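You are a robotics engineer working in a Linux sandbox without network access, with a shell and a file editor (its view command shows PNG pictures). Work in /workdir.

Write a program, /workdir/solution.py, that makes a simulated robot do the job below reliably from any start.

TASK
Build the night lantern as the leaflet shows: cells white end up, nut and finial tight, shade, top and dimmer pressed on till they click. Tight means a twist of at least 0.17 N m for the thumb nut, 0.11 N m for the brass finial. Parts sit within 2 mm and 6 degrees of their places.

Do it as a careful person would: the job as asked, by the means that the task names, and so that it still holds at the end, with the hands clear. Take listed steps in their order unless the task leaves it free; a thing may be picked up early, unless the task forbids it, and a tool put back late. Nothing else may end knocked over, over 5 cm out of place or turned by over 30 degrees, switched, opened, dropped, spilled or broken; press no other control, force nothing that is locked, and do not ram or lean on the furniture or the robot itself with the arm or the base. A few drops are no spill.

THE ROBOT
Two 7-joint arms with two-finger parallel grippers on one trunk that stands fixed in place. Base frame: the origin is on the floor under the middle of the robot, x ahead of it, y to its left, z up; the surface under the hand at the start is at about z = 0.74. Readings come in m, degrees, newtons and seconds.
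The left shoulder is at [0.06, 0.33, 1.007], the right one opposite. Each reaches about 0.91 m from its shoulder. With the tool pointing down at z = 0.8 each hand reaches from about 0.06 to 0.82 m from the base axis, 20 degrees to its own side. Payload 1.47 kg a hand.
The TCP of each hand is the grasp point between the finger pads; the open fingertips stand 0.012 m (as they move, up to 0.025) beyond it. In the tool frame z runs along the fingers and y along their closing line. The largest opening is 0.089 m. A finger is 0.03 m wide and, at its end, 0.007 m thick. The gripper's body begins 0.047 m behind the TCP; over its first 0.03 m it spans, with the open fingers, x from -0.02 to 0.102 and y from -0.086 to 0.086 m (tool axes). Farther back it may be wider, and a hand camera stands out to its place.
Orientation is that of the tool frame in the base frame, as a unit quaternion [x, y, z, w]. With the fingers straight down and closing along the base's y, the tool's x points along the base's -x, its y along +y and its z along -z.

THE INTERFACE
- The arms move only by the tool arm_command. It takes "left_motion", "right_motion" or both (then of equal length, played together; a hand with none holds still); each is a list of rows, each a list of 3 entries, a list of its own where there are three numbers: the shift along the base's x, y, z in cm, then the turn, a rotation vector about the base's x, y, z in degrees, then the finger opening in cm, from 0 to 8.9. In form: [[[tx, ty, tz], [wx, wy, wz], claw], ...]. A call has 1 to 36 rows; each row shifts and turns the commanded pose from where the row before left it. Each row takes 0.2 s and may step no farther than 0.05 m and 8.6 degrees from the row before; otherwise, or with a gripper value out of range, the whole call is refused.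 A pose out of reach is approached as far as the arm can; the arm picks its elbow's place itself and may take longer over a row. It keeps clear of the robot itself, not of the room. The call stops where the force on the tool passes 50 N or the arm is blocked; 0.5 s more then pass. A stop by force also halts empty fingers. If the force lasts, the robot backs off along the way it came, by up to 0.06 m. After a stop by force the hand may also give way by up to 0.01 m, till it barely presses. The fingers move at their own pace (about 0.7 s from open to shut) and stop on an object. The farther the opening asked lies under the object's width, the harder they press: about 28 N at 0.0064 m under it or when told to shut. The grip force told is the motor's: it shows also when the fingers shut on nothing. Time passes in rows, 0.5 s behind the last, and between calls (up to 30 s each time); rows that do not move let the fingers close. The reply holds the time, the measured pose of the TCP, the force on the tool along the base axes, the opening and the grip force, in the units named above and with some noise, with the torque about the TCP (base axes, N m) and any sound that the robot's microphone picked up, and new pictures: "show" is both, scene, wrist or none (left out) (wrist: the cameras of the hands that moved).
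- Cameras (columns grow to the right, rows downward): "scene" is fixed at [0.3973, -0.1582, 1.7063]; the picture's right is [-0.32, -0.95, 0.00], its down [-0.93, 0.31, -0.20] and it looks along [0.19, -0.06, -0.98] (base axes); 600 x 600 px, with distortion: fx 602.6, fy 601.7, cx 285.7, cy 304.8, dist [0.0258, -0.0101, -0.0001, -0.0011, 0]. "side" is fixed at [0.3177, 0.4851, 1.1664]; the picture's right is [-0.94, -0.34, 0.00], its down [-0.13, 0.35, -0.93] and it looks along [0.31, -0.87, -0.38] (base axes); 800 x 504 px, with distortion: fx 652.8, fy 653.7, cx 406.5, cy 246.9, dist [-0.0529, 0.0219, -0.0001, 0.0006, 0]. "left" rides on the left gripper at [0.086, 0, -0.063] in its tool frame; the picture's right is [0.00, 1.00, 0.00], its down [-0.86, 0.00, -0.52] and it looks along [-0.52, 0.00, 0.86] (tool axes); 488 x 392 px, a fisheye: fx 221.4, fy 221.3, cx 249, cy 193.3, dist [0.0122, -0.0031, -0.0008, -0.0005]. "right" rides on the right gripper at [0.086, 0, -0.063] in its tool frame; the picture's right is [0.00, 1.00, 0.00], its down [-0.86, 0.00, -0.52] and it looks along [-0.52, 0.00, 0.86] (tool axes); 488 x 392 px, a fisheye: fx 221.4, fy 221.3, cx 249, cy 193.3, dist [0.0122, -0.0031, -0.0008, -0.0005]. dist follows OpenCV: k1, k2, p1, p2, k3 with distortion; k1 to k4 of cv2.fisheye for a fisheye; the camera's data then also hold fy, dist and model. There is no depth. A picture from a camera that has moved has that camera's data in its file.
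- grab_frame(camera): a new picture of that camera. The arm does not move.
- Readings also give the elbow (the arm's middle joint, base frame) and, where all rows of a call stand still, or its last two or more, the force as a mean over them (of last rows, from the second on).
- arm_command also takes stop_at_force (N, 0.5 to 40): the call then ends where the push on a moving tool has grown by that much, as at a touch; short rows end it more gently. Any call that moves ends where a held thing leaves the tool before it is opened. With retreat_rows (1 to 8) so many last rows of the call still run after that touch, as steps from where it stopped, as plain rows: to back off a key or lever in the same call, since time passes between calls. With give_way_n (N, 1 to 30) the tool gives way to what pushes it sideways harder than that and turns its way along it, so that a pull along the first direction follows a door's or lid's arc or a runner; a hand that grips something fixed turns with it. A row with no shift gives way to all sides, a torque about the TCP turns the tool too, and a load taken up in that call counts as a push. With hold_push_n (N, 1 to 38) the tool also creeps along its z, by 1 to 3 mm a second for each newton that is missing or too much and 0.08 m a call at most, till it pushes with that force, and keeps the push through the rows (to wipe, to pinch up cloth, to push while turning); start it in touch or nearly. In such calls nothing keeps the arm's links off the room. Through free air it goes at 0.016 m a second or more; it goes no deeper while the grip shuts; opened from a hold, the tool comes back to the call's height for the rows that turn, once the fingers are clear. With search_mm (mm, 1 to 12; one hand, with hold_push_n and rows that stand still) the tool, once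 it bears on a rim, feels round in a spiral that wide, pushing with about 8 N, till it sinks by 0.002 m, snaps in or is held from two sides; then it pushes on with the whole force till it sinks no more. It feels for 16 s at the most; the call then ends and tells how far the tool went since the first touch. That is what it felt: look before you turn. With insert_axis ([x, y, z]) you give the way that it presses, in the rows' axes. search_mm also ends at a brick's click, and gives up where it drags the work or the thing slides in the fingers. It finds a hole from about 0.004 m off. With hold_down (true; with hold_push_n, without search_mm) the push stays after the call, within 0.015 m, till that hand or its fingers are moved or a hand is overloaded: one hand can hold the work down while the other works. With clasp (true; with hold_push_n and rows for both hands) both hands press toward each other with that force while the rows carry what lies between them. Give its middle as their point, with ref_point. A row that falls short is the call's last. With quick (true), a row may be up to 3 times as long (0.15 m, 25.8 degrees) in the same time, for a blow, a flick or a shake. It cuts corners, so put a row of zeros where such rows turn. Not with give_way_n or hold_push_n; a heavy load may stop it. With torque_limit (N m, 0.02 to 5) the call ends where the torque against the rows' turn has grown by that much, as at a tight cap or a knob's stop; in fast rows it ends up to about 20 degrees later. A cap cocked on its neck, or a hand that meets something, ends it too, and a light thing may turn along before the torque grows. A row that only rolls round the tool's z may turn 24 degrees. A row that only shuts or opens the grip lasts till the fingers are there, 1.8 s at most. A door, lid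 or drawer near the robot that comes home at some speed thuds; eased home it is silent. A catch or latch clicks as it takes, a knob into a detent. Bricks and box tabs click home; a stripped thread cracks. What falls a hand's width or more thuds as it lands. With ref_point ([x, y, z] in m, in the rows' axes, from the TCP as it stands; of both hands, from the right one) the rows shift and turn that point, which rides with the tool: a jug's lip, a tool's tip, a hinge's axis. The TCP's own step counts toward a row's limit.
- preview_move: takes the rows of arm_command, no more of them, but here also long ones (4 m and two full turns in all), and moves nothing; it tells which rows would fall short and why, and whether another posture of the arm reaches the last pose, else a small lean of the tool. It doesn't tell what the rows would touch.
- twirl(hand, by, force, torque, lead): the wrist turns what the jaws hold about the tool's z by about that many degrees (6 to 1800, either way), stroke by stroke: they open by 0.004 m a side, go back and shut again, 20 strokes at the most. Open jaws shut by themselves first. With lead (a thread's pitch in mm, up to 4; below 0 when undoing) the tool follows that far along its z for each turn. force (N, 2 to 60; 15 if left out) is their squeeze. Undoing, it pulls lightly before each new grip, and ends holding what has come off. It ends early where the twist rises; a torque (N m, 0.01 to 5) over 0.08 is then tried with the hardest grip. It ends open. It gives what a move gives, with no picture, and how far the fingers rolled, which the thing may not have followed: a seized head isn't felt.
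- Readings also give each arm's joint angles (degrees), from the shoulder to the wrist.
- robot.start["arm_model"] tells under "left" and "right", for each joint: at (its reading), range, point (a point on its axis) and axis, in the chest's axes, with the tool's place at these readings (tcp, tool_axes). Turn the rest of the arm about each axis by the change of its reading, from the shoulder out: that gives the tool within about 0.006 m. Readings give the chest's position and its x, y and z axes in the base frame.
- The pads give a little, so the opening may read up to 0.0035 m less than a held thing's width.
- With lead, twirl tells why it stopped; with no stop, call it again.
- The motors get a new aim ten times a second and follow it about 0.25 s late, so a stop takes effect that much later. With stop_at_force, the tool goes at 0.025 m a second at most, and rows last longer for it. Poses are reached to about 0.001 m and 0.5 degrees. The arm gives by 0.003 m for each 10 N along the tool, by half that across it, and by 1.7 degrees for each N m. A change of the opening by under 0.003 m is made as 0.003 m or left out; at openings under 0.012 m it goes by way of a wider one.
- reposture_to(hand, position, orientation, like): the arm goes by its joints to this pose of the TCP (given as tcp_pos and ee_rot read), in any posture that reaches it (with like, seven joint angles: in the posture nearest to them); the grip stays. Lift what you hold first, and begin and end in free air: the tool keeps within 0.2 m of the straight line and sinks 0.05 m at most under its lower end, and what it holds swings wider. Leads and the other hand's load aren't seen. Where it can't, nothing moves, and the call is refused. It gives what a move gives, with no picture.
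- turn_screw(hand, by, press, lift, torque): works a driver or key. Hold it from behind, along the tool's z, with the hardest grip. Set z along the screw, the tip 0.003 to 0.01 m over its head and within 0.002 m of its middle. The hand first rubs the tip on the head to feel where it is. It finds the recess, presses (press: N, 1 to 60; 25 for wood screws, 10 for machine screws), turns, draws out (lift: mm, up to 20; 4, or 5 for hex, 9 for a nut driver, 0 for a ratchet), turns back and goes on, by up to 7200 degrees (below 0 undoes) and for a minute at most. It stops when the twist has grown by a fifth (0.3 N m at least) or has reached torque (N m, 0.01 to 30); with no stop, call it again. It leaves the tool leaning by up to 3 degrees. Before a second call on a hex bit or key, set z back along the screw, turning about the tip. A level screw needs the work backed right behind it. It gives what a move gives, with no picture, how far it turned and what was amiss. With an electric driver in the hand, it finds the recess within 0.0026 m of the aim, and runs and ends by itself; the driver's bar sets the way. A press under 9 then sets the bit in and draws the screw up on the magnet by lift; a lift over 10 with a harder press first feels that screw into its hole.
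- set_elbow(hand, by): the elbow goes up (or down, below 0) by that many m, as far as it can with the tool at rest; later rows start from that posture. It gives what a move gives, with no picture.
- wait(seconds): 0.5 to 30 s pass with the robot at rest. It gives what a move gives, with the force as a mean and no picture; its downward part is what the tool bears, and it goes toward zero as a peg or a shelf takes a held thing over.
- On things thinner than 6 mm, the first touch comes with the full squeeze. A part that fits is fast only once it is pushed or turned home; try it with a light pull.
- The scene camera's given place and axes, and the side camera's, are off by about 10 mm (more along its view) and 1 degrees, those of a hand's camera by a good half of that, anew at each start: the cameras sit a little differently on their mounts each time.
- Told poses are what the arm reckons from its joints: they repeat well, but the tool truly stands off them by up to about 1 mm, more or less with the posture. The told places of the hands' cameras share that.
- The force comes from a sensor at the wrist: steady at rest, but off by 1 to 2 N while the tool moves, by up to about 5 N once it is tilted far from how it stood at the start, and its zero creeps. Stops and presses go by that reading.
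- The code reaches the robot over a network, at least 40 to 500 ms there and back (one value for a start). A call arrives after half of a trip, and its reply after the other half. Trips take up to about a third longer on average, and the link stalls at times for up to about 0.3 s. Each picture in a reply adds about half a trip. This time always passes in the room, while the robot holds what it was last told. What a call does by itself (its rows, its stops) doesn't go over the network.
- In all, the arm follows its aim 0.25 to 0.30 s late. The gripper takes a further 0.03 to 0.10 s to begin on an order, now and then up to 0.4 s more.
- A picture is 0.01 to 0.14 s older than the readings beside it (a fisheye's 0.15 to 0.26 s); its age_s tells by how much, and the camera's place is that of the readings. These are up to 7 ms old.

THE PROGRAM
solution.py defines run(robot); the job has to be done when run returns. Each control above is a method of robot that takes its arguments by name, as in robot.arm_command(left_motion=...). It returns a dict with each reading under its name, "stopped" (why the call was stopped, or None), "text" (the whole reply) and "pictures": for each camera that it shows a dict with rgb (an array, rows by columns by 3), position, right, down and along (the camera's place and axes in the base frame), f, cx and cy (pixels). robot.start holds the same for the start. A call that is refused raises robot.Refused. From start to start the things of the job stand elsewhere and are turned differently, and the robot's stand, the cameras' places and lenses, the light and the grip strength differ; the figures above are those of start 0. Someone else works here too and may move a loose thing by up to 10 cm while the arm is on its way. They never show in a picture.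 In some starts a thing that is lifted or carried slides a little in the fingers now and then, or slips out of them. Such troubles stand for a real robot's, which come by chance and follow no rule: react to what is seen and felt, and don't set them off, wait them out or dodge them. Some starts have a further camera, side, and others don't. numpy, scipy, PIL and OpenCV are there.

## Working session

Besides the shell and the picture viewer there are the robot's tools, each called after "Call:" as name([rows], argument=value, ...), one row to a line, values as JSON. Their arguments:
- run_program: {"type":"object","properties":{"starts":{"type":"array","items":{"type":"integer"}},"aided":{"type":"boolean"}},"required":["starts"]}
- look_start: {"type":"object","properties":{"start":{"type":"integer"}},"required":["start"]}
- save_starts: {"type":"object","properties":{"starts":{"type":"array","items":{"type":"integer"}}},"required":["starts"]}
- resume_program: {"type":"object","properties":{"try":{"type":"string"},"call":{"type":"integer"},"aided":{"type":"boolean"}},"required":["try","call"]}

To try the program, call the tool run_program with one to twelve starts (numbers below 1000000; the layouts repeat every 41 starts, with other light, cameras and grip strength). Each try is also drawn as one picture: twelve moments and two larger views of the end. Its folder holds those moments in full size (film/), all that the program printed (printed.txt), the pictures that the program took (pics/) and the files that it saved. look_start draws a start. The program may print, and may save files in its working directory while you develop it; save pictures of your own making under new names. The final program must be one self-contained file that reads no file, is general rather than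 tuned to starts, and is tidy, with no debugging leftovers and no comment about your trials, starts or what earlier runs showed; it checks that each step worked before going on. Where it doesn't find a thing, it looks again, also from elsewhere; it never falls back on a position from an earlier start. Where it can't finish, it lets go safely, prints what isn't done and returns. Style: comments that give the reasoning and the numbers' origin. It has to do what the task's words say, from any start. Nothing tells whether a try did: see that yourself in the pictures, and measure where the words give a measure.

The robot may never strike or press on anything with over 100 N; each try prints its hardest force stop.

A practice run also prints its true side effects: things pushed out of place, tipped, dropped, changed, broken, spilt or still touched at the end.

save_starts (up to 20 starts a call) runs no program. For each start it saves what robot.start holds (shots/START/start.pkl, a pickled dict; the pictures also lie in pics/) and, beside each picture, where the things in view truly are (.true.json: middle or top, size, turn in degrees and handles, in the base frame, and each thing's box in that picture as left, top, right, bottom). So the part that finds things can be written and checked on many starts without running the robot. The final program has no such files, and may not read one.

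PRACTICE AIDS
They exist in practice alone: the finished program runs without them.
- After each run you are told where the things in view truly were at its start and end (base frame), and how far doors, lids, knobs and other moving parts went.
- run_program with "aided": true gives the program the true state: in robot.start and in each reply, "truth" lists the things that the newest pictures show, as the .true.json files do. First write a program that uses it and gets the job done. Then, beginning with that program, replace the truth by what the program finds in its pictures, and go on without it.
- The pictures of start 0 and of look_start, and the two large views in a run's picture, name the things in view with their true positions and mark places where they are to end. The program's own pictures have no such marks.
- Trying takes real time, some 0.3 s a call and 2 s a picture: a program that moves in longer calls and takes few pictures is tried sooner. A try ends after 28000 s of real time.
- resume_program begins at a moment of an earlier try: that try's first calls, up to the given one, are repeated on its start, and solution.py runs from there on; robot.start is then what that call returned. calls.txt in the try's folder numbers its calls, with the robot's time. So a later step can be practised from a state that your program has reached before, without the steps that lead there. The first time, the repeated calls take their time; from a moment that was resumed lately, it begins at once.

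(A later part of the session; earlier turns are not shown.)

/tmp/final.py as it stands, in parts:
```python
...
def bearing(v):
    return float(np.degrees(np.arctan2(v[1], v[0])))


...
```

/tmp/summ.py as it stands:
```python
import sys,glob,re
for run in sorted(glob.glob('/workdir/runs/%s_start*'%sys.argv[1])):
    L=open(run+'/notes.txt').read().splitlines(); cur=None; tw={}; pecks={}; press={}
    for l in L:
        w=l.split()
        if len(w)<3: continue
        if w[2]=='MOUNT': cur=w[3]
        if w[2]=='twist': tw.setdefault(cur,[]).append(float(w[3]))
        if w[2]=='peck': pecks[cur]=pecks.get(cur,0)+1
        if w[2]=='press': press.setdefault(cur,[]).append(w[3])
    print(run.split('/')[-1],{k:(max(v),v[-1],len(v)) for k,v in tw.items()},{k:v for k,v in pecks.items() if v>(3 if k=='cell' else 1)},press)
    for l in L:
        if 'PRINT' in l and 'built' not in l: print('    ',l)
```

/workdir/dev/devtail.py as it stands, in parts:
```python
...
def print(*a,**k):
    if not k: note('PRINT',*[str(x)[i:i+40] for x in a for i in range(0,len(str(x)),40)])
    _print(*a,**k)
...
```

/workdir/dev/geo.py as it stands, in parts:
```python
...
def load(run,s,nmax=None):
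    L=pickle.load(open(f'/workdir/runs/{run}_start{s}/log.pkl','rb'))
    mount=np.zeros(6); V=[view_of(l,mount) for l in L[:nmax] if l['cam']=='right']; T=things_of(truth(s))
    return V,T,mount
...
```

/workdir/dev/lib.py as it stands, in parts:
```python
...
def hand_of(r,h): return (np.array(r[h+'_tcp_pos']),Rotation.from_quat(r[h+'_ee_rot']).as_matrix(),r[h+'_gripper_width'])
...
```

Call:
run_program(starts=[246,249,254,256,259,261,266])

```text
start 246: the program ran to its end; ended at 843 s after 449 calls; force stops 0; side effects: none; picture: runs/034_start246/film.png
truly, at the start (base frame, m): lantern foot middle [0.614, -0.27, 0.783], turned -105.0 degrees; green cell middle [0.458, -0.032, 0.765], turned 168.0 degrees; green cell middle [0.757, -0.073, 0.765], turned 27.0 degrees; green cell middle [0.714, -0.406, 0.765], turned 47.0 degrees; battery barrel middle [0.415, -0.163, 0.766], turned 163.0 degrees; brass collar middle [0.628, -0.132, 0.746], turned 92.0 degrees; light plate middle [0.528, -0.086, 0.747], turned 132.0 degrees; amber filter middle [0.596, -0.414, 0.757], turned -159.0 degrees; thumb nut middle [0.491, -0.322, 0.748], turned 175.0 degrees; lantern shade middle [0.677, -0.465, 0.766], turned 4.0 degrees; lantern top middle [0.754, -0.3, 0.753], turned 81.0 degrees; brass finial middle [0.438, -0.298, 0.754], turned 63.0 degrees; dimmer cap middle [0.753, -0.19, 0.747], turned -52.0 degrees; anchor winch middle [0.525, 0.115, 0.747], turned -90.0 degrees; foremast middle [0.625, 0.115, 0.771], turned -90.0 degrees; deck crane middle [0.525, 0.2, 0.755], turned -90.0 degrees
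truly, at the end (base frame, m): lantern foot middle [0.596, -0.331, 0.783], turned -107.0 degrees; green cell middle [0.608, -0.334, 0.781], turned 153.0 degrees; green cell middle [0.587, -0.34, 0.781], turned 174.0 degrees; green cell middle [0.593, -0.319, 0.781], turned 166.0 degrees; battery barrel middle [0.597, -0.332, 0.782], turned 160.0 degrees; brass collar middle [0.596, -0.332, 0.762], turned 89.0 degrees; light plate middle [0.595, -0.331, 0.815], turned 125.0 degrees; amber filter middle [0.595, -0.332, 0.834], turned -159.0 degrees; thumb nut middle [0.596, -0.331, 0.825], turned 29.0 degrees; lantern shade middle [0.595, -0.331, 0.843], turned 4.0 degrees; lantern top middle [0.595, -0.331, 0.876], turned 81.0 degrees; brass finial middle [0.595, -0.331, 0.895], turned 47.0 degrees; dimmer cap middle [0.555, -0.319, 0.764], turned 148.0 degrees; model hull middle [0.615, 0.356, 0.802], turned -90.0 degrees; crane tower middle [0.525, 0.28, 0.755], turned -90.0 degrees; deck crane middle [0.525, 0.2, 0.755], turned -90.0 degrees
cell: the foot is not where it was
The lantern is built.

start 249: the program ran to its end; ended at 1041 s after 624 calls; force stops 0; side effects: none; picture: runs/034_start249/film.png
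truly, at the start (base frame, m): lantern foot middle [0.519, -0.308, 0.783], turned 0.0 degrees; green cell middle [0.628, 0.038, 0.765], turned -145.0 degrees; green cell middle [0.402, -0.028, 0.765], turned -63.0 degrees; green cell middle [0.5, -0.154, 0.765], turned 145.0 degrees; battery barrel middle [0.445, 0.09, 0.766], turned -146.0 degrees; brass collar middle [0.658, 0.105, 0.746], turned 175.0 degrees; light plate middle [0.599, -0.126, 0.747], turned -46.0 degrees; amber filter middle [0.726, -0.077, 0.757], turned 164.0 degrees; thumb nut middle [0.382, -0.208, 0.748], turned -80.0 degrees; lantern shade middle [0.711, -0.179, 0.766], turned 120.0 degrees; lantern top middle [0.718, -0.389, 0.753], turned -138.0 degrees; brass finial middle [0.614, -0.348, 0.754], turned 47.0 degrees; dimmer cap middle [0.697, -0.314, 0.747], turned 178.0 degrees; anchor winch middle [0.475, 0.165, 0.747], turned -90.0 degrees; foremast middle [0.575, 0.165, 0.771], turned -90.0 degrees; deck crane middle [0.475, 0.25, 0.755], turned -90.0 degrees
truly, at the end (base frame, m): lantern foot middle [0.519, -0.308, 0.783], turned -4.0 degrees; green cell middle [0.529, -0.315, 0.781], turned -118.0 degrees; green cell middle [0.52, -0.295, 0.781], turned 172.0 degrees; green cell middle [0.508, -0.313, 0.781], turned -100.0 degrees; battery barrel middle [0.52, -0.308, 0.782], turned -152.0 degrees; brass collar middle [0.52, -0.307, 0.762], turned 141.0 degrees; light plate middle [0.519, -0.308, 0.815], turned -53.0 degrees; amber filter middle [0.52, -0.308, 0.834], turned 165.0 degrees; thumb nut middle [0.519, -0.308, 0.825], turned -49.0 degrees; lantern shade middle [0.519, -0.308, 0.843], turned 122.0 degrees; lantern top middle [0.519, -0.308, 0.876], turned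 -138.0 degrees; brass finial middle [0.519, -0.308, 0.895], turned 126.0 degrees; dimmer cap middle [0.516, -0.35, 0.764], turned 111.0 degrees; model hull middle [0.565, 0.406, 0.802], turned -90.0 degrees; crane tower middle [0.475, 0.33, 0.755], turned -90.0 degrees; deck crane middle [0.475, 0.25, 0.755], turned -90.0 degrees
finial: it does not go in
finial: the finial slipped out of the fingers
The lantern is built.

start 254: the program ran to its end; ended at 857 s after 459 calls; force stops 0; side effects: none; picture: runs/034_start254/film.png
truly, at the start (base frame, m): lantern foot middle [0.459, -0.156, 0.783], turned 171.0 degrees; green cell middle [0.572, -0.016, 0.765], turned 110.0 degrees; green cell middle [0.612, -0.049, 0.765], turned 122.0 degrees; green cell middle [0.668, -0.213, 0.765], turned -9.0 degrees; battery barrel middle [0.751, -0.202, 0.766], turned 1.0 degrees; brass collar middle [0.813, 0.012, 0.746], turned 100.0 degrees; light plate middle [0.832, -0.21, 0.747], turned -51.0 degrees; amber filter middle [0.501, -0.317, 0.757], turned -116.0 degrees; thumb nut middle [0.596, -0.22, 0.748], turned 43.0 degrees; lantern shade middle [0.653, -0.294, 0.766], turned -138.0 degrees; lantern top middle [0.701, -0.466, 0.753], turned -16.0 degrees; brass finial middle [0.428, -0.298, 0.754], turned -84.0 degrees; dimmer cap middle [0.638, -0.408, 0.747], turned -74.0 degrees; anchor winch middle [0.575, 0.115, 0.747], turned -90.0 degrees
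truly, at the end (base frame, m): lantern foot middle [0.458, -0.155, 0.783], turned 163.0 degrees; green cell middle [0.455, -0.167, 0.781], turned 154.0 degrees; green cell middle [0.45, -0.147, 0.781], turned -135.0 degrees; green cell middle [0.47, -0.153, 0.781], turned 111.0 degrees; battery barrel middle [0.458, -0.155, 0.782], turned -9.0 degrees; brass collar middle [0.459, -0.156, 0.762], turned 93.0 degrees; light plate middle [0.458, -0.156, 0.815], turned -66.0 degrees; amber filter middle [0.458, -0.157, 0.834], turned -116.0 degrees; thumb nut middle [0.458, -0.155, 0.825], turned -18.0 degrees; lantern shade middle [0.458, -0.156, 0.843], turned -139.0 degrees; lantern top middle [0.458, -0.156, 0.876], turned -16.0 degrees; brass finial middle [0.458, -0.156, 0.895], turned -84.0 degrees; dimmer cap middle [0.471, -0.114, 0.764], turned 179.0 degrees; crane tower middle [0.575, 0.28, 0.755], turned -90.0 degrees; model hull middle [0.665, 0.356, 0.802], turned -90.0 degrees; deck crane middle [0.575, 0.2, 0.755], turned -90.0 degrees
The lantern is built.

start 256: the program ran to its end; ended at 781 s after 425 calls; force stops 0; side effects: none; picture: runs/034_start256/film.png
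truly, at the start (base frame, m): lantern foot middle [0.569, -0.144, 0.783], turned -90.0 degrees; green cell middle [0.625, 0.019, 0.765], turned -94.0 degrees; green cell middle [0.575, -0.028, 0.765], turned 30.0 degrees; green cell middle [0.488, -0.201, 0.765], turned -150.0 degrees; battery barrel middle [0.372, 0.021, 0.766], turned -13.0 degrees; brass collar middle [0.688, -0.1, 0.746], turned -158.0 degrees; light plate middle [0.702, 0.095, 0.747], turned -3.0 degrees; amber filter middle [0.43, -0.187, 0.757], turned -82.0 degrees; thumb nut middle [0.487, -0.265, 0.748], turned 165.0 degrees; lantern shade middle [0.658, -0.267, 0.766], turned 65.0 degrees; lantern top middle [0.602, -0.409, 0.753], turned -124.0 degrees; brass finial middle [0.427, -0.25, 0.754], turned 66.0 degrees; dimmer cap middle [0.566, -0.248, 0.747], turned -6.0 degrees; anchor winch middle [0.475, 0.165, 0.747], turned -90.0 degrees; foremast middle [0.575, 0.165, 0.771], turned -90.0 degrees; deck crane middle [0.475, 0.25, 0.755], turned -90.0 degrees
truly, at the end (base frame, m): lantern foot middle [0.568, -0.146, 0.783], turned -93.0 degrees; green cell middle [0.561, -0.156, 0.781], turned 23.0 degrees; green cell middle [0.562, -0.135, 0.781], turned 148.0 degrees; green cell middle [0.58, -0.147, 0.781], turned -3.0 degrees; battery barrel middle [0.568, -0.146, 0.782], turned -18.0 degrees; brass collar middle [0.568, -0.146, 0.762], turned -162.0 degrees; light plate middle [0.568, -0.146, 0.815], turned -8.0 degrees; amber filter middle [0.569, -0.147, 0.834], turned -82.0 degrees; thumb nut middle [0.568, -0.146, 0.825], turned 162.0 degrees; lantern shade middle [0.568, -0.146, 0.843], turned 65.0 degrees; lantern top middle [0.568, -0.146, 0.876], turned -123.0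 degrees; brass finial middle [0.568, -0.146, 0.895], turned 172.0 degrees; dimmer cap middle [0.525, -0.143, 0.764], turned -71.0 degrees; model hull middle [0.565, 0.406, 0.802], turned -90.0 degrees; crane tower middle [0.475, 0.33, 0.755], turned -90.0 degrees; deck crane middle [0.475, 0.25, 0.755], turned -90.0 degrees
The lantern is built.

start 259: the program ran to its end; ended at 693 s after 426 calls; force stops 0; side effects: none; picture: runs/034_start259/film.png
truly, at the start (base frame, m): lantern foot middle [0.611, -0.148, 0.783], turned 99.0 degrees; green cell middle [0.655, -0.038, 0.765], turned 166.0 degrees; green cell middle [0.498, -0.003, 0.765], turned 125.0 degrees; green cell middle [0.509, -0.153, 0.765], turned -121.0 degrees; battery barrel middle [0.476, -0.091, 0.766], turned -81.0 degrees; brass collar middle [0.665, 0.079, 0.746], turned 87.0 degrees; light plate middle [0.57, -0.006, 0.747], turned 130.0 degrees; amber filter middle [0.629, -0.342, 0.757], turned -40.0 degrees; thumb nut middle [0.709, -0.187, 0.748], turned -164.0 degrees; lantern shade middle [0.473, -0.323, 0.766], turned -78.0 degrees; lantern top middle [0.625, -0.266, 0.753], turned -62.0 degrees; brass finial middle [0.449, -0.206, 0.754], turned 141.0 degrees; dimmer cap middle [0.575, -0.427, 0.747], turned 87.0 degrees; anchor winch middle [0.475, 0.165, 0.747], turned -90.0 degrees; foremast middle [0.575, 0.165, 0.771], turned -90.0 degrees; deck crane middle [0.475, 0.25, 0.755], turned -90.0 degrees
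truly, at the end (base frame, m): lantern foot middle [0.612, -0.148, 0.783], turned 98.0 degrees; green cell middle [0.616, -0.136, 0.781], turned -80.0 degrees; green cell middle [0.619, -0.156, 0.781], turned -167.0 degrees; green cell middle [0.599, -0.149, 0.781], turned -143.0 degrees; battery barrel middle [0.611, -0.147, 0.782], turned -84.0 degrees; brass collar middle [0.611, -0.146, 0.762], turned 85.0 degrees; light plate middle [0.611, -0.147, 0.815], turned 125.0 degrees; amber filter middle [0.611, -0.146, 0.834], turned -41.0 degrees; thumb nut middle [0.612, -0.148, 0.825], turned 160.0 degrees; lantern shade middle [0.611, -0.147, 0.843], turned -78.0 degrees; lantern top middle [0.611, -0.147, 0.876], turned -62.0 degrees; brass finial middle [0.611, -0.147, 0.895], turned -144.0 degrees; dimmer cap middle [0.654, -0.141, 0.764], turned -85.0 degrees; model hull middle [0.565, 0.406, 0.802], turned -90.0 degrees; crane tower middle [0.475, 0.33, 0.755], turned -90.0 degrees; deck crane middle [0.475, 0.25, 0.755], turned -90.0 degrees
The lantern is built.

start 261: the program ran to its end; ended at 711 s after 441 calls; force stops 0; side effects: none; picture: runs/034_start261/film.png
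truly, at the start (base frame, m): lantern foot middle [0.525, -0.209, 0.783], turned 170.0 degrees; green cell middle [0.6, -0.029, 0.765], turned 18.0 degrees; green cell middle [0.526, -0.079, 0.765], turned 49.0 degrees; green cell middle [0.639, -0.194, 0.765], turned 39.0 degrees; battery barrel middle [0.685, 0.051, 0.766], turned -5.0 degrees; brass collar middle [0.453, 0.041, 0.746], turned 139.0 degrees; light plate middle [0.702, -0.057, 0.747], turned 173.0 degrees; amber filter middle [0.748, -0.235, 0.757], turned -45.0 degrees; thumb nut middle [0.76, -0.347, 0.748], turned -19.0 degrees; lantern shade middle [0.67, -0.413, 0.766], turned -157.0 degrees; lantern top middle [0.45, -0.338, 0.753], turned -39.0 degrees; brass finial middle [0.576, -0.354, 0.754], turned 176.0 degrees; dimmer cap middle [0.773, -0.065, 0.747], turned -147.0 degrees; anchor winch middle [0.525, 0.115, 0.747], turned -90.0 degrees; deck crane middle [0.525, 0.2, 0.755], turned -90.0 degrees; foremast middle [0.625, 0.115, 0.771], turned -90.0 degrees
truly, at the end (base frame, m): lantern foot middle [0.525, -0.208, 0.783], turned 167.0 degrees; green cell middle [0.517, -0.2, 0.781], turned 138.0 degrees; green cell middle [0.523, -0.22, 0.781], turned 96.0 degrees; green cell middle [0.537, -0.205, 0.781], turned 160.0 degrees; battery barrel middle [0.526, -0.208, 0.782], turned -11.0 degrees; brass collar middle [0.526, -0.207, 0.762], turned 134.0 degrees; light plate middle [0.526, -0.208, 0.815], turned 165.0 degrees; amber filter middle [0.526, -0.209, 0.834], turned -44.0 degrees; thumb nut middle [0.525, -0.208, 0.825], turned -107.0 degrees; lantern shade middle [0.526, -0.208, 0.843], turned -157.0 degrees; lantern top middle [0.526, -0.208, 0.876], turned -39.0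 degrees; brass finial middle [0.526, -0.208, 0.895], turned -79.0 degrees; dimmer cap middle [0.535, -0.167, 0.764], turned -127.0 degrees; model hull middle [0.615, 0.356, 0.802], turned -90.0 degrees; crane tower middle [0.525, 0.28, 0.755], turned -90.0 degrees; deck crane middle [0.525, 0.2, 0.755], turned -90.0 degrees
The lantern is built.

start 266: the program ran to its end; ended at 871 s after 430 calls; force stops 0; side effects: none; picture: runs/034_start266/film.png
truly, at the start (base frame, m): lantern foot middle [0.379, -0.256, 0.783], turned -93.0 degrees; green cell middle [0.474, 0.066, 0.765], turned -52.0 degrees; green cell middle [0.489, -0.077, 0.765], turned 89.0 degrees; green cell middle [0.709, -0.219, 0.765], turned 9.0 degrees; battery barrel middle [0.618, -0.074, 0.766], turned -3.0 degrees; brass collar middle [0.758, -0.021, 0.746], turned -137.0 degrees; light plate middle [0.639, -0.217, 0.747], turned 111.0 degrees; amber filter middle [0.543, -0.136, 0.757], turned 163.0 degrees; thumb nut middle [0.474, -0.309, 0.748], turned -77.0 degrees; lantern shade middle [0.764, -0.12, 0.766], turned -130.0 degrees; lantern top middle [0.617, -0.353, 0.753], turned -41.0 degrees; brass finial middle [0.713, -0.306, 0.754], turned 134.0 degrees; dimmer cap middle [0.598, -0.137, 0.747], turned 73.0 degrees; anchor winch middle [0.525, 0.165, 0.747], turned -90.0 degrees; deck crane middle [0.525, 0.25, 0.755], turned -90.0 degrees; foremast middle [0.625, 0.165, 0.771], turned -90.0 degrees
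truly, at the end (base frame, m): lantern foot middle [0.379, -0.256, 0.783], turned -95.0 degrees; green cell middle [0.374, -0.246, 0.781], turned 64.0 degrees; green cell middle [0.391, -0.258, 0.781], turned -125.0 degrees; green cell middle [0.372, -0.267, 0.781], turned 124.0 degrees; battery barrel middle [0.38, -0.256, 0.782], turned -7.0 degrees; brass collar middle [0.38, -0.256, 0.762], turned -140.0 degrees; light plate middle [0.38, -0.257, 0.815], turned 105.0 degrees; amber filter middle [0.381, -0.257, 0.834], turned -153.0 degrees; thumb nut middle [0.379, -0.256, 0.825], turned -132.0 degrees; lantern shade middle [0.38, -0.257, 0.843], turned -129.0 degrees; lantern top middle [0.38, -0.257, 0.876], turned -42.0 degrees; brass finial middle [0.38, -0.257, 0.895], turned -136.0 degrees; dimmer cap middle [0.336, -0.253, 0.764], turned 57.0 degrees; crane tower middle [0.525, 0.33, 0.755], turned -90.0 degrees; model hull middle [0.615, 0.406, 0.802], turned -90.0 degrees; deck crane middle [0.525, 0.25, 0.755], turned -90.0 degrees
The lantern is built.
```

```bash
cd /workdir; ls runs/034_start249 | head -20; python3 /tmp/summ.py 034; for r in runs/033_* runs/034_*; do echo $r $(awk '/MOUNT filter/{f=1} /MOUNT shade/{f=0} f' $r/notes.txt | grep -E "guide|peck|lowered|shift" | cut -d' ' -f3- | tr '\n' '|') "|| shade" $(awk '/MOUNT shade/{f=1} /MOUNT top/{f=0} f' $r/notes.txt | grep -E "guide" | cut -d' ' -f3- | tr '\n' '|'); done
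```

```text
calls.txt
film
film.png
log.pkl
notes.txt
pics
printed.txt
solution.py
tags.pkl
034_start246 {'nut': (0.36, 0.21, 25), 'finial': (0.3, 0.3, 6)} {} {'dimmer': ['12', '18'], 'shade': ['12', '18', '24'], 'top': ['12']}
     23 50 PRINT cell: the foot is not where it was
034_start249 {'nut': (0.28, 0.25, 29), 'finial': (0.29, 0.29, 4)} {'cell': 5, 'finial': 10} {'dimmer': ['12', '18'], 'shade': ['12', '18', '24'], 'top': ['12']}
     429 712 PRINT finial: it does not go in
     471 738 PRINT finial: the finial slipped out of the fi ngers
034_start254 {'nut': (0.3, 0.16, 37), 'finial': (0.27, 0.27, 7)} {'cell': 5} {'dimmer': ['12', '18'], 'shade': ['12', '18', '24'], 'top': ['12', '18']}
034_start256 {'nut': (0.35, 0.15, 30), 'finial': (0.26, 0.26, 6)} {} {'dimmer': ['12', '18'], 'shade': ['12', '18'], 'top': ['12']}
034_start259 {'nut': (0.32, 0.13, 29), 'finial': (0.23, 0.23, 6)} {} {'dimmer': ['12', '18'], 'shade': ['12', '18'], 'top': ['12']}
034_start261 {'nut': (0.31, 0.14, 29), 'finial': (0.29, 0.29, 5)} {} {'dimmer': ['12', '18'], 'shade': ['12', '18'], 'top': ['12']}
034_start266 {'nut': (0.29, 0.14, 29), 'finial': (0.27, 0.27, 6)} {} {'shade': ['12', '18', '24'], 'top': ['12']}
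runs/033_start207 guide [0.49 0.38] [0.49 0.38] 0.4|shift filter 0.32 [0.32, 0.32]|peck 0 0 [-0.42 -0.18 -5. ] [ 0.6 0. -0.7]|lowered -0.2 [ 0.8 0. -0.4]|shift filter -1.02 [0.39, 0.39]| || shade guide [ 0.34 -0.18] [0.75 0.28] 0.38|
runs/033_start209 guide [ 0.58 -0.44] [ 0.58 -0.44] 0.33|shift filter 0.39 [0.27, 0.28]|peck 0 0 [ 0.34 0.12 -5. ] [-0.8 0. 0.6]|lowered -0.0 [-0.9 0. 0.9]|shift filter -1.09 [0.29, 0.29]| || shade guide [ 0.05 -0.14] [ 0.64 -0.57] 0.39|
runs/033_start212 guide [ 0.77 -0.1 ] [ 0.77 -0.1 ] 0.33|shift filter -0.55 [0.27, 0.27]|peck 0 0 [ 0.35 0.39 -4.7 ] [0. 0. 0.3]|lowered -0.2 [-0.1 0.1 0.6]|shift filter -1.27 [0.35, 0.35]| || shade guide [-0.05 0.11] [ 0.71 -0.03] 0.38|
runs/033_start214 guide [ 0.57 -0.77] [ 0.57 -0.77] 0.36|shift filter 0.33 [0.35, 0.35]|peck 0 0 [ 0.49 0.2 -4.2 ] [-0.8 0. -0.2]|lowered 0.3 [-0.9 -0.2 0.3]|shift filter -0.59 [0.36, 0.36]| || shade guide [-0.05 -0.32] [ 0.56 -1.05] 0.43|
runs/033_start217 guide [ 0.3 -0.01] [ 0.3 -0.01] 0.39|shift filter -0.44 [0.31, 0.29]|peck 0 0 [ 0.23 0.27 -4.9 ] [ 0. -0.2 -0.1]|lowered 0.1 [ 0.4 0.1 -0.4]|shift filter -0.87 [0.37, 0.37]| || shade guide [0.15 0.14] [0.45 0.15] 0.41|
runs/033_start224 guide [0.99 0.06] [0.99 0.06] 0.34|shift filter 0.04 [0.25, 0.25]|peck 0 0 [-0.46 0.04 -4.4 ] [-0.8 -0.3 0. ]|lowered -0.4 [-0.8 -0.5 0.4]|shift filter -0.67 [0.33, 0.33]| || shade guide [-0.16 0.12] [0.83 0.22] 0.4|
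runs/033_start229 shift filter -0.23 [0.35, 0.35]|guide [ 1.1 -0.2] [ 1.1 -0.2] 0.37|shift filter 0.18 [0.36, 0.37]|peck 0 0 [ 0.24 -0.13 -4.9 ] [-0.4 -0.6 0.2]|lowered 0.1 [-0.4 -0.5 0.1]|shift filter 1.67 [0.38, 0.38]| || shade guide [ 0.05 -0.11] [ 1.15 -0.31] 0.43|
runs/034_start246 guide [-0.57 -0.08] [-0.57 -0.08] 0.36|shift filter -0.27 [0.32, 0.32]|peck 0 0 [-0.24 -0.35 -5.5 ] [-0.3 0. -0.2]|lowered -0.6 [-1. 0.6 3.4]|shift filter 0.01 [0.33, 0.33]| || shade guide [0.37 0.09] [-0.21 0.05] 0.39|
runs/034_start249 guide [-0.22 -0.94] [-0.22 -0.94] 0.38|shift filter -0.37 [0.27, 0.27]|peck 0 0 [ 0.32 0.46 -4.8 ] [-0.1 0.4 0.4]|lowered -0.2 [0. 0.4 0.5]|shift filter -1.4 [0.35, 0.35]| || shade guide [ 0.2 -0.1] [-0.08 -1.02] 0.41|
runs/034_start254 guide [ 0.45 -1.18] [ 0.45 -1.18] 0.36|shift filter -0.37 [0.24, 0.24]|peck 0 0 [-0.15 -0.37 -4.9 ] [-0.1 0. 0.8]|lowered -0.0 [ 0.1 -0.6 1.3]|shift filter 0.48 [0.29, 0.29]| || shade guide [-0.14 -0.07] [ 0.37 -1.23] 0.38|
runs/034_start256 guide [ 0.42 -0.31] [ 0.42 -0.31] 0.36|shift filter -0.19 [0.31, 0.31]|peck 0 0 [ 0.25 0.17 -4.7 ] [-0.1 0.5 0.5]|lowered -0.3 [-0.1 0. 0.5]|shift filter -0.55 [0.36, 0.36]| || shade guide [-0.01 -0.54] [ 0.46 -0.76] 0.41|
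runs/034_start259 guide [-0.07 0.25] [-0.07 0.25] 0.41|shift filter -0.36 [0.37, 0.37]|peck 0 0 [ 0.03 0.26 -4.5 ] [ 0.1 -0.6 -0.2]|lowered -0.5 [-0.2 -0.4 0.5]|shift filter -0.76 [0.37, 0.37]| || shade guide [0.23 0.37] [0.15 0.62] 0.38|
runs/034_start261 guide [ 0.75 -0.48] [ 0.75 -0.48] 0.38|shift filter -0.17 [0.27, 0.27]|peck 0 0 [-0.15 -0.15 -5.1 ] [-0.1 0.4 -0.3]|lowered -0.3 [-0.3 0.4 0. ]|shift filter -0.53 [0.37, 0.37]| || shade guide [ 0.09 -0.04] [ 0.91 -0.39] 0.35|
runs/034_start266 guide [ 0.95 -0.39] [ 0.95 -0.39] 0.33|shift filter -0.31 [0.25, 0.26]|peck 0 0 [ 0.76 0.19 -5. ] [-0.1 0.2 0.2]|lowered -0.2 [-0.3 -0.1 0.5]|shift filter -0.13 [0.3, 0.3]| || shade guide [ 0.23 -0.13] [ 1.12 -0.63] 0.41|
```

```bash
cd /workdir; awk '/MOUNT top/{f=1} f' runs/034_start249/notes.txt | cut -c1-190
```

```text
323 517 MOUNT top
327 521 sight top [-0.93 -0.08] 0.46
330 528 grip top 0 0 49.5
333 532 sight foot [0.11 0.2 ] 0.39
333 532 guide [-0.29 -0.2 ] [-0.41 -1.21] 0.55
335 535 shift top -0.49 [0.27, 0.27]
337 539 peck 0 0 [ 0.66  0.06 -4.5 ] [0.  1.3 0. ]
338 540 press 12 -0.2 [-4.6  2.2 11.2] 3
341 544 MOUNT finial
346 551 sight finial [-0.73  0.28] 0.28
349 558 grip finial -105 0 24.8
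352 565 sight foot [ 2.85 -0.31] 0.4
352 565 guide [ 0.47 -0.03] [ 0.07 -1.24] 0.21
356 575 left at [ 521.3 -294.8  870.7] [-0.3 -0.5 -2.7] [ 29.8  52.8  22.8  82.4 114.6  37.   30.9]
357 578 left holds [-3.06  0.19 -0.05] [-0.06 -0.21 -0.21] [-1.6 -1.1 -2.7] 49.5
358 579 shift finial -0.83 [0.22, 0.22]
361 584 peck 0 0 [ 0.66  0.76 -1.2 ] [-0.6  1.2  2.6]
365 590 pull 2.9 151.6 [-0.2  1.4 -0.1]
369 599 peck 0.8 0 [ 0.48  1.2  -1.3 ] [-0.5  1.4  2.9]
373 605 pull 3.0 151.9 [-0.1  1.1 -0.1]
377 614 peck -0.8 0 [-0.1  -0.81 -1.4 ] [-1.   1.3  2.9]
380 619 pull 2.2 151.1 [-0.2  1.4 -0.4]
384 628 peck 0 0.8 [ 1.22 -0.19 -1.4 ] [-0.8  2.6  2.8]
388 634 pull 2.9 151.9 [-0.2  1.5 -0.3]
392 643 peck 0 -0.8 [-0.3   0.58 -1.3 ] [-0.9  1.3  2.8]
396 649 pull 2.8 151.9 [-0.1  1.5 -0.4]
400 658 peck 1.3 0.7 [ 1.81  1.37 -1.6 ] [-0.6  1.6  2.7]
404 664 pull 2.8 151.7 [-0.2  1.4 -0.4]
408 673 peck -1.3 -0.7 [-0.38 -0.79  1.9 ] [-1.6  2.1  4.7]
412 679 pull 2.5 154.9 [ 0.   1.5 -0.4]
416 687 peck 1.3 -0.7 [0.22 1.05 2.2 ] [-0.5  0.5  3. ]
420 693 pull 2.7 155.2 [ 0.2  1.7 -0.6]
424 702 peck -1.3 0.7 [-0.05 -1.74  2.2 ] [-0.9  1.4  2.8]
428 708 pull 2.5 155.1 [-0.3  1.2 -0.4]
429 712 PRINT finial: it does not go in
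431 715 pull 3.6 160.9 [-0.2  1.6 -0.3]
471 738 PRINT finial: the finial slipped out of the fi ngers
489 761 survey 0 1 [ 5.46 -0.25  3.13 -6.66  5.11  1.28]
492 770 sight foot [0.09 0.61] 0.4
492 770 guide [-0.2  -0.02] [-0.13 -1.27] 0.44
498 782 on lantern finial False [ 35.99  22.85 132.42] 60.87 -114.01 0.01
498 782 MOUNT finial
508 808 examine finial [ 594.81 -240.87  752.34] 75.0 -177.23 0.17
511 828 sight finial [ 0.01 -0.13] 0.28
514 834 grip finial -178 0 24.8
518 841 bare 437 0
519 842 shift finial -0.35 [0.25, 0.25]
525 855 set down finial 58.33 16.36 1.8
536 872 examine finial [ 607.46 -165.73  754.1 ] 0.0 0.0 0.32
540 888 sight finial [0.17 0.13] 0.48
543 898 grip finial -120 0 24.8
547 905 sight foot [-0.23  0.29] 0.39
547 905 guide [-0.07 -0.25] [-0.2  -1.52] 0.41
550 914 left at [ 517.6 -295.2  870.5] [-0.2 -0.8 -2.7] [ 29.3  52.8  23.6  82.8 114.1  37.   30.7]
551 917 left holds [-0.11  0.22  0.25] [-0.01  0.08 -0.07] [-0.2 -0.7 -2.4] 49.5
552 918 shift finial 0.12 [0.2, 0.2]
555 923 peck 0 0 [-0.31  0.66 -3.  ] [-0.9  2.1  2.4]
559 930 pull 0.1 146.8 [ 0.3  1.7 -8.5]
564 938 grip finial 150 0 24.8
565 942 stroke 315.5 315.5 146.4 [-0.24, -0.06, 0.02] None
571 951 grip finial 150 0 24.8
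572 955 stroke 314.94 630.44 145.62 [-0.24, 0.07, 0.0] None
578 964 grip finial 150 0 24.8
579 968 stroke 314.81 945.25 144.75 [-0.24, 0.07, 0.01] None
585 977 grip finial 150 0 24.8
586 981 stroke 315.05 1260.3 143.67 [-0.25, 0.08, 0.01] None
592 990 grip finial 150 0 24.8
593 994 stroke 315.16 1575.47 142.9 [-0.26, 0.05, 0.01] None
599 1003 grip finial 150 0 24.8
600 1007 stroke 315.39 1890.85 142.52 [-0.25, -0.06, 0.0] None
606 1016 grip finial 150 0 24.8
607 1018 stroke 94.69 1985.54 141.45 [-0.17, -0.03, -0.12] stopped in row 6 (right hand): the torqu
612 1023 grip finial 145 0 24.8
613 1024 twist 0.15 24.8 141.0 [-1.8  1.4  2.7]
614 1025 twist 0.19 24.8 141.0 [-1.7  1.   3.2]
615 1026 twist 0.18 24.8 141.0 [-1.2  1.7  3. ]
616 1027 twist 0.29 24.8 141.0 [-1.1  1.3  2.7]
624 1041 PRINT The lantern is built.
```

```bash
cd /workdir; export OMP_NUM_THREADS=1; cat > /tmp/t14.py <<'E'
import sys; sys.path.insert(0,'/workdir/dev')
from lib import *
run='/workdir/runs/034_start249'; st,log=pickle.load(open(run+'/log.pkl','rb'))
for i in list(range(428,475)):
    n,kw,r=log[i]
    print(i+1,n,(r[:110] if isinstance(r,str) else (r['right_tcp_pos'],r['right_gripper_width'],r['stopped'],r.get('heard'))),{k:v for k,v in kw.items() if k in('hand','position','show')})
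ims=[log[i-1][2]['pictures']['right']['rgb'] for i in (352,358,547)]
cv2.imwrite('/workdir/view/t14.png',cv2.resize(np.hstack(ims),None,fx=1.3,fy=1.3)[...,::-1])
E
python3 /tmp/t14.py | cut -c1-260
```

```text
429 arm_command ([0.5229, -0.3109, 0.9351], 0.0248, None, None) {}
430 arm_command ([0.5227, -0.311, 0.9368], 0.0248, None, None) {}
431 arm_command ([0.5226, -0.3111, 0.9387], 0.0248, None, None) {}
432 arm_command ([0.5231, -0.3119, 0.9742], 0.0248, None, None) {}
433 arm_command ([0.5228, -0.3111, 0.9744], 0.0248, None, None) {}
434 arm_command ([0.5228, -0.311, 0.9744], 0.0248, None, None) {}
435 reposture_to ([0.5228, -0.3111, 0.9744], 0.0248, None, None) {'hand': 'left', 'position': [0.42, 0.42, 1.1]}
436 reposture_to it found no way there; nothing moved {'hand': 'right', 'position': [0.4761438042760241, -0.3080168508082948, 0.9726423586588262]}
437 reposture_to it found no way there; nothing moved {'hand': 'right', 'position': [0.48108121304553175, -0.32498719373366347, 0.9654520847599317]}
438 reposture_to it found no way there; nothing moved {'hand': 'right', 'position': [0.4837198383708476, -0.3450280292403019, 0.9654516293127533]}
439 reposture_to it found no way there; nothing moved {'hand': 'right', 'position': [0.4792789389379035, -0.3027225005880367, 0.9726440864591799]}
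440 reposture_to it found no way there; nothing moved {'hand': 'right', 'position': [0.48342806924221277, -0.32102379272083914, 0.9654516896548557]}
441 reposture_to it found no way there; nothing moved {'hand': 'right', 'position': [0.48606664799921884, -0.3410645425297928, 0.9654513517047527]}
442 reposture_to it found no way there; nothing moved {'hand': 'right', 'position': [0.4476424919025309, -0.27222600024987137, 0.9739886498762849]}
443 reposture_to it found no way there; nothing moved {'hand': 'right', 'position': [0.4659873563021506, -0.3188377921289239, 0.9726418082450194]}
444 reposture_to it found no way there; nothing moved {'hand': 'right', 'position': [0.47552858324729375, -0.27175979306821746, 0.9780780493774894]}
445 reposture_to it found no way there; nothing moved {'hand': 'right', 'position': [0.488413450462397, -0.337101017026463, 0.9654511277354783]}
446 reposture_to it found no way there; nothing moved {'hand': 'right', 'position': [0.4500087591942273, -0.2682266914128761, 0.9759022997767888]}
447 reposture_to it found no way there; nothing moved {'hand': 'right', 'position': [0.4691206405487063, -0.31354711749311925, 0.9751748746767037]}
448 reposture_to it found no way there; nothing moved {'hand': 'right', 'position': [0.4956878818269809, -0.18913272243801513, 0.9198643656050427]}
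449 reposture_to it found no way there; nothing moved {'hand': 'right', 'position': [0.472631949835518, -0.340303904416386, 0.9751756630692823]}
450 reposture_to it found no way there; nothing moved {'hand': 'right', 'position': [0.5208079473746381, -0.3532115989972636, 0.9751700767693179]}
451 reposture_to it found no way there; nothing moved {'hand': 'right', 'position': [0.4523769167626328, -0.2642350080681667, 0.9786827523894805]}
452 reposture_to it found no way there; nothing moved {'hand': 'right', 'position': [0.47224355210345315, -0.30826278520251743, 0.978868335039222]}
453 reposture_to it found no way there; nothing moved {'hand': 'right', 'position': [0.48882545576970554, -0.22330037393016, 0.8680000000000001]}
454 reposture_to it found no way there; nothing moved {'hand': 'right', 'position': [0.47576822639398353, -0.33501429975431896, 0.9788696623772979]}
455 reposture_to it found no way there; nothing moved {'hand': 'right', 'position': [0.4902225871710883, -0.37829724916503155, 0.98950556775551]}
456 reposture_to it found no way there; nothing moved {'hand': 'right', 'position': [0.4312087723636108, -0.21898430901331323, 0.8890500222444534]}
457 reposture_to it found no way there; nothing moved {'hand': 'right', 'position': [0.44233317214891765, -0.2764224106855554, 0.9814797534728148]}
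458 reposture_to it found no way there; nothing moved {'hand': 'right', 'position': [0.4964672102424276, -0.21039287267791507, 0.877]}
459 reposture_to it found no way there; nothing moved {'hand': 'right', 'position': [0.4954479909670334, -0.32521350460509624, 0.9772471338382875]}
460 reposture_to it found no way there; nothing moved {'hand': 'right', 'position': [0.5247555764482039, -0.23185695414124088, 0.9463851202265052]}
461 reposture_to it found no way there; nothing moved {'hand': 'right', 'position': [0.5270737383161714, -0.34262821757892303, 1.0009526245513602]}
462 reposture_to it found no way there; nothing moved {'hand': 'right', 'position': [0.43885052683633297, -0.20607680776106824, 0.8890500222444534]}
463 reposture_to it found no way there; nothing moved {'hand': 'right', 'position': [0.4951577006043143, -0.30120517830753374, 0.9756519993389892]}
464 reposture_to it found no way there; nothing moved {'hand': 'right', 'position': [0.5041089647151498, -0.19748537142567008, 0.8890500222444534]}
465 reposture_to it found no way there; nothing moved {'hand': 'right', 'position': [0.462145255976968, -0.31480176789882675, 0.9641638581696153]}
466 reposture_to it found no way there; nothing moved {'hand': 'right', 'position': [0.5563287115617946, -0.23755499248652995, 0.8890500222444534]}
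467 reposture_to it found no way there; nothing moved {'hand': 'right', 'position': [0.4464922813090551, -0.1931693065088233, 0.895]}
468 reposture_to it found no way there; nothing moved {'hand': 'right', 'position': [0.4975046655828333, -0.29723835969306284, 0.9784157073544104]}
469 reposture_to it found no way there; nothing moved {'hand': 'right', 'position': [0.5117507191878718, -0.18457787017342514, 0.895]}
470 reposture_to it found no way there; nothing moved {'hand': 'right', 'position': [0.46560155231012657, -0.30896321489347, 0.9668520625671002]}
471 reposture_to ([0.5417, -0.2449, 0.9278], 0.0, 'stopped (right hand): the held thing left the tool; the commanded pose is now the measured one', 'thud') {'hand': 'right', 'position': [0.5639704660345168, -0.224647491234285, 0.895]}
472 arm_command ([0.5419, -0.246, 0.9284], 0.008, None, None) {}
473 arm_command ([0.5419, -0.2459, 0.9284], 0.0887, None, None) {}
474 reposture_to ([0.5323, -0.1567, 0.9073], 0.0887, None, None) {'hand': 'right', 'position': [0.531764021219401, -0.15699999999999972, 0.9068882350649718]}
475 arm_command ([0.5322, -0.1566, 0.9074], 0.0887, None, None) {'show': 'wrist'}
```

View /workdir/view/t14.png

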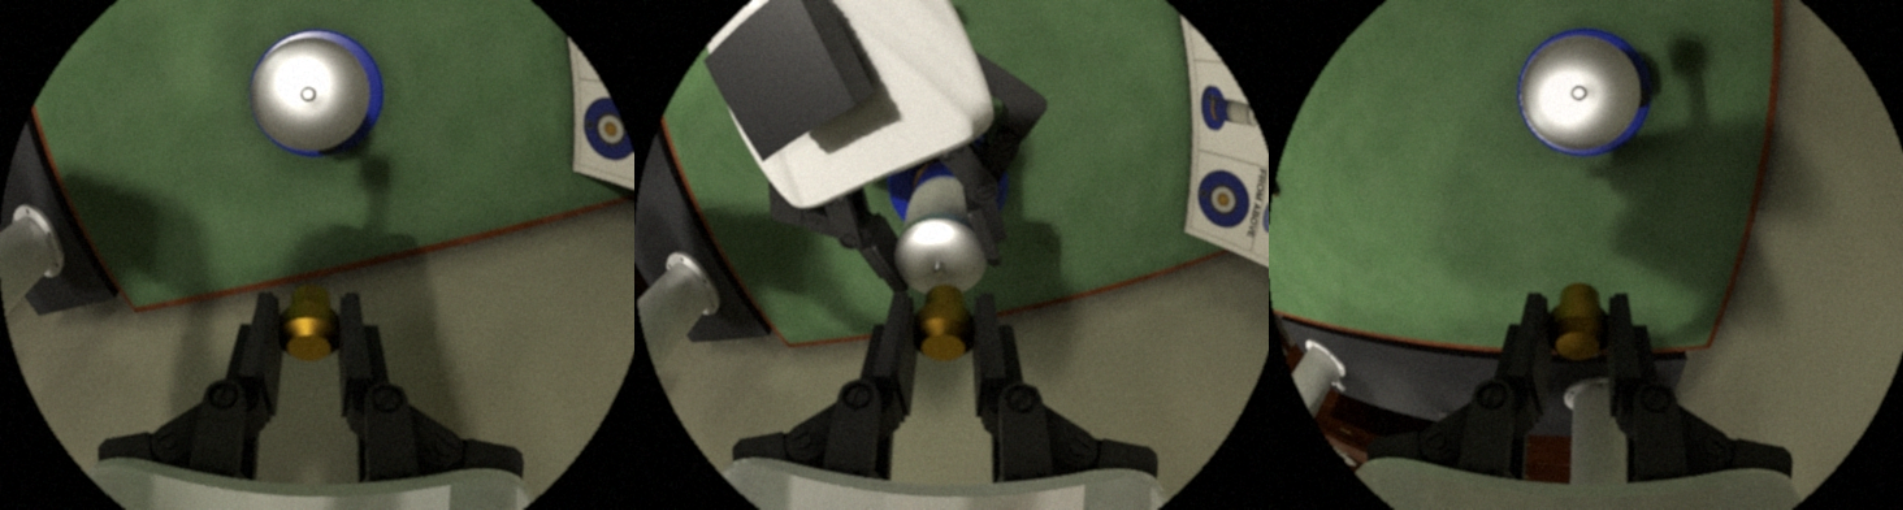

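```bash
cd /workdir; export OMP_NUM_THREADS=1; cat > /tmp/t15.py <<'E'
import sys; sys.path.insert(0,'/workdir/dev')
from lib import *
run='/workdir/runs/034_start249'; st,log=pickle.load(open(run+'/log.pkl','rb'))
for i in (354,361,369,384,400,416,428,434,470,473):
    n,kw,r=log[i]; print(i+1,n,r['right_joint angles'],r['right_elbow'],round(bearing(hand_of(r,'right')[1][:,0])))
for i in list(range(435,471)):
    n,kw,r=log[i]; print(i+1,np.array(kw['like']).round(),np.array(kw['position']).round(3),round(bearing(Rotation.from_quat(kw['orientation']).as_matrix()[:,0])))
print(np.array(st['arm_model']['right']['range']))
print(log[470][2]['text'][:900], log[434][2]['time_s'], log[470][2]['time_s'])
import glob
for run in sorted(glob.glob('/workdir/runs/03[34]_start*')):
    st,log=pickle.load(open(run+'/log.pkl','rb')); print(run[-12:],[(i+1,r[:30]) for i,(n,kw,r) in enumerate(log) if isinstance(r,str)][:6])
E
python3 /tmp/t15.py | cut -c1-260
```

```text
355 reposture_to [-95.8, -40.6, 83.0, 117.2, 42.4, 74.1, -104.1] [0.1311, -0.1509, 1.2341] 75
362 arm_command [-101.9, -64.2, 77.6, 116.5, 61.4, 89.3, 49.3] [0.1641, -0.087, 1.1449] -90
370 arm_command [-100.6, -59.7, 79.5, 116.8, 57.9, 85.2, 51.3] [0.156, -0.0952, 1.163] -90
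385 arm_command [-98.8, -51.7, 82.1, 118.0, 52.5, 78.9, 54.4] [0.1461, -0.115, 1.1939] -90
401 arm_command [-97.5, -46.9, 83.8, 118.4, 48.3, 74.9, 57.5] [0.1391, -0.1289, 1.2111] -90
417 arm_command [-96.1, -44.2, 83.6, 119.1, 46.3, 73.2, 58.4] [0.133, -0.137, 1.2209] -90
429 arm_command [-96.4, -4.1, 97.6, 121.7, 4.8, 57.6, -76.6] [0.1149, -0.3081, 1.2989] 75
435 reposture_to [-95.8, 9.0, 101.3, 117.4, -9.7, 64.6, -65.2] [0.1081, -0.3701, 1.2979] 75
471 reposture_to [-96.3, -32.8, 95.2, 114.3, 35.6, 67.1, 74.7] [0.13, -0.174, 1.2511] -90
474 reposture_to [-104.9, -57.8, 94.4, 94.3, 53.8, 98.1, 163.9] [0.1751, -0.1021, 1.16] 180
436 [-83. -45.  69. 124.  42.  79. -84.] [ 0.48 -0.31  0.97] 53
437 [ -87.  -45.   71.  124.   43.   78. -102.] [ 0.48 -0.33  0.96] 68
438 [ -90.  -45.   71.  123.   43.   78. -105.] [ 0.48 -0.34  0.96] 68
439 [-83. -45.  70. 123.  42.  79. -83.] [ 0.48 -0.3   0.97] 53
440 [ -87.  -45.   71.  124.   43.   78. -101.] [ 0.48 -0.32  0.96] 68
441 [ -90.  -45.   72.  123.   43.   78. -104.] [ 0.49 -0.34  0.96] 68
442 [ -72.  -46.   64.  129.   41.   79. -108.] [ 0.45 -0.27  0.97] 82
443 [-82. -45.  67. 126.  42.  79. -86.] [ 0.47 -0.32  0.97] 53
444 [ -79.  -44.   69.  123.   42.   80. -124.] [ 0.48 -0.27  0.98] 98
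445 [ -90.  -45.   72.  123.   43.   78. -104.] [ 0.49 -0.34  0.96] 68
446 [ -72.  -46.   64.  128.   41.   79. -107.] [ 0.45 -0.27  0.98] 82
447 [-82. -45.  67. 125.  42.  79. -85.] [ 0.47 -0.31  0.97] 53
448 [-81. -46.  84. 121.  48.  73.  90.] [ 0.5  -0.19  0.92] -107
449 [-87. -45.  68. 125.  42.  79. -88.] [ 0.47 -0.34  0.97] 53
450 [-100.  -44.   78.  115.   43.   80.  -89.] [ 0.52 -0.35  0.97] 53
451 [ -72.  -45.   65.  127.   41.   80. -106.] [ 0.45 -0.26  0.98] 82
452 [-82. -45.  68. 124.  41.  80. -84.] [ 0.47 -0.31  0.98] 53
453 [-84. -48.  88. 127.  53.  67.  81.] [ 0.49 -0.22  0.87] -105
454 [-87. -45.  68. 124.  42.  80. -88.] [ 0.48 -0.34  0.98] 53
455 [ -97.  -44.   71.  119.   41.   81. -131.] [ 0.49 -0.38  0.99] 91
456 [-67. -48.  75. 137.  50.  69.  38.] [ 0.43 -0.22  0.89] -60
457 [ -71.  -46.   62.  129.   40.   80. -108.] [ 0.44 -0.28  0.98] 82
458 [-85. -47.  89. 125.  52.  68.  83.] [ 0.5  -0.21  0.88] -105
459 [ -90.  -44.   73.  120.   42.   79. -101.] [ 0.49 -0.33  0.98] 68
460 [-90. -45.  84. 115.  46.  77. 107.] [ 0.53 -0.23  0.95] -128
461 [-100.  -42.   77.  111.   42.   83.  -86.] [ 0.53 -0.34  1.  ] 53
462 [-68. -47.  77. 135.  50.  69.  40.] [ 0.44 -0.21  0.89] -60
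463 [-87. -44.  73. 120.  43.  79. -98.] [ 0.49 -0.3   0.98] 68
464 [-85. -47.  89. 122.  51.  70.  85.] [ 0.5  -0.2   0.89] -105
465 [-81. -46.  67. 128.  42.  78. -99.] [ 0.46 -0.32  0.96] 67
466 [-101.  -48.   96.  112.   51.   71.  126.] [ 0.56 -0.24  0.89] -150
467 [-69. -47.  78. 132.  50.  70.  42.] [ 0.45 -0.19  0.9 ] -60
468 [-87. -44.  73. 119.  42.  80. -98.] [ 0.5  -0.3   0.98] 68
469 [-86. -47.  90. 119.  50.  71.  87.] [ 0.51 -0.18  0.9 ] -105
470 [-81. -45.  68. 127.  42.  78. -98.] [ 0.47 -0.31  0.97] 67
471 [-101.  -48.   97.  110.   50.   72.  128.] [ 0.56 -0.23  0.9 ] -150
[[-175.  175.]
 [-116.  118.]
 [-175.  175.]
 [  -3.  181.]
 [-175.  175.]
 [ -95.  178.]
 [-175.  175.]]
time_s: 738.1
left_tcp_pos: [0.4203, 0.4206, 1.0999]
left_ee_rot: [1.0, 0.001, -0.002, -0.001]
left_contact_force: [0.9, 0.7, -0.7]
left_moment: [-0.07, 0.12, -0.02]
left_gripper_width: 0.0612
left_grasp_force: 0.0
left_joint angles: [19.6, -23.2, -26.3, 115.1, -10.2, 86.2, -4.0]
left_elbow: [-0.0, 0.3761, 1.2951]
right_tcp_pos: [0.5417, -0.2449, 0.9278]
right_ee_rot: [-0.704, 0.71, -0.001, -0.003]
right_contact_force: [0.3, 2.8, -0.3]
right_moment: [-0.34, 0.03, 0.01]
right_gripper_width: 0.0
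right_grasp_force: 19.8
right_joint angles: [-96.3, -32.8, 95.2, 114.3, 35.6, 67.1, 74.7]
right_elbow: [0.13, -0.174, 1.2511]
chest position: [0.0003, 0.0001, 1.0069]
chest axes: [[1.0, 0.0001, -0.0002], [-0.0001, 1.0, -0.0003], [0.0002, 0.0003, 1.0]]
heard: thud
stopped (right hand): the held thing left the tool; the commanded pose is now the measured one 721.6 738.1
033_start207 []
033_start209 []
033_start212 []
033_start214 []
033_start217 []
033_start224 []
033_start229 []
034_start246 []
034_start249 [(436, 'it found no way there; nothing'), (437, 'it found no way there; nothing'), (438, 'it found no way there; nothing'), (439, 'it found no way there; nothing'), (440, 'it found no way there; nothing'), (441, 'it found no way there; nothing')]
034_start254 []
034_start256 []
034_start259 []
034_start261 []
034_start266 []
```

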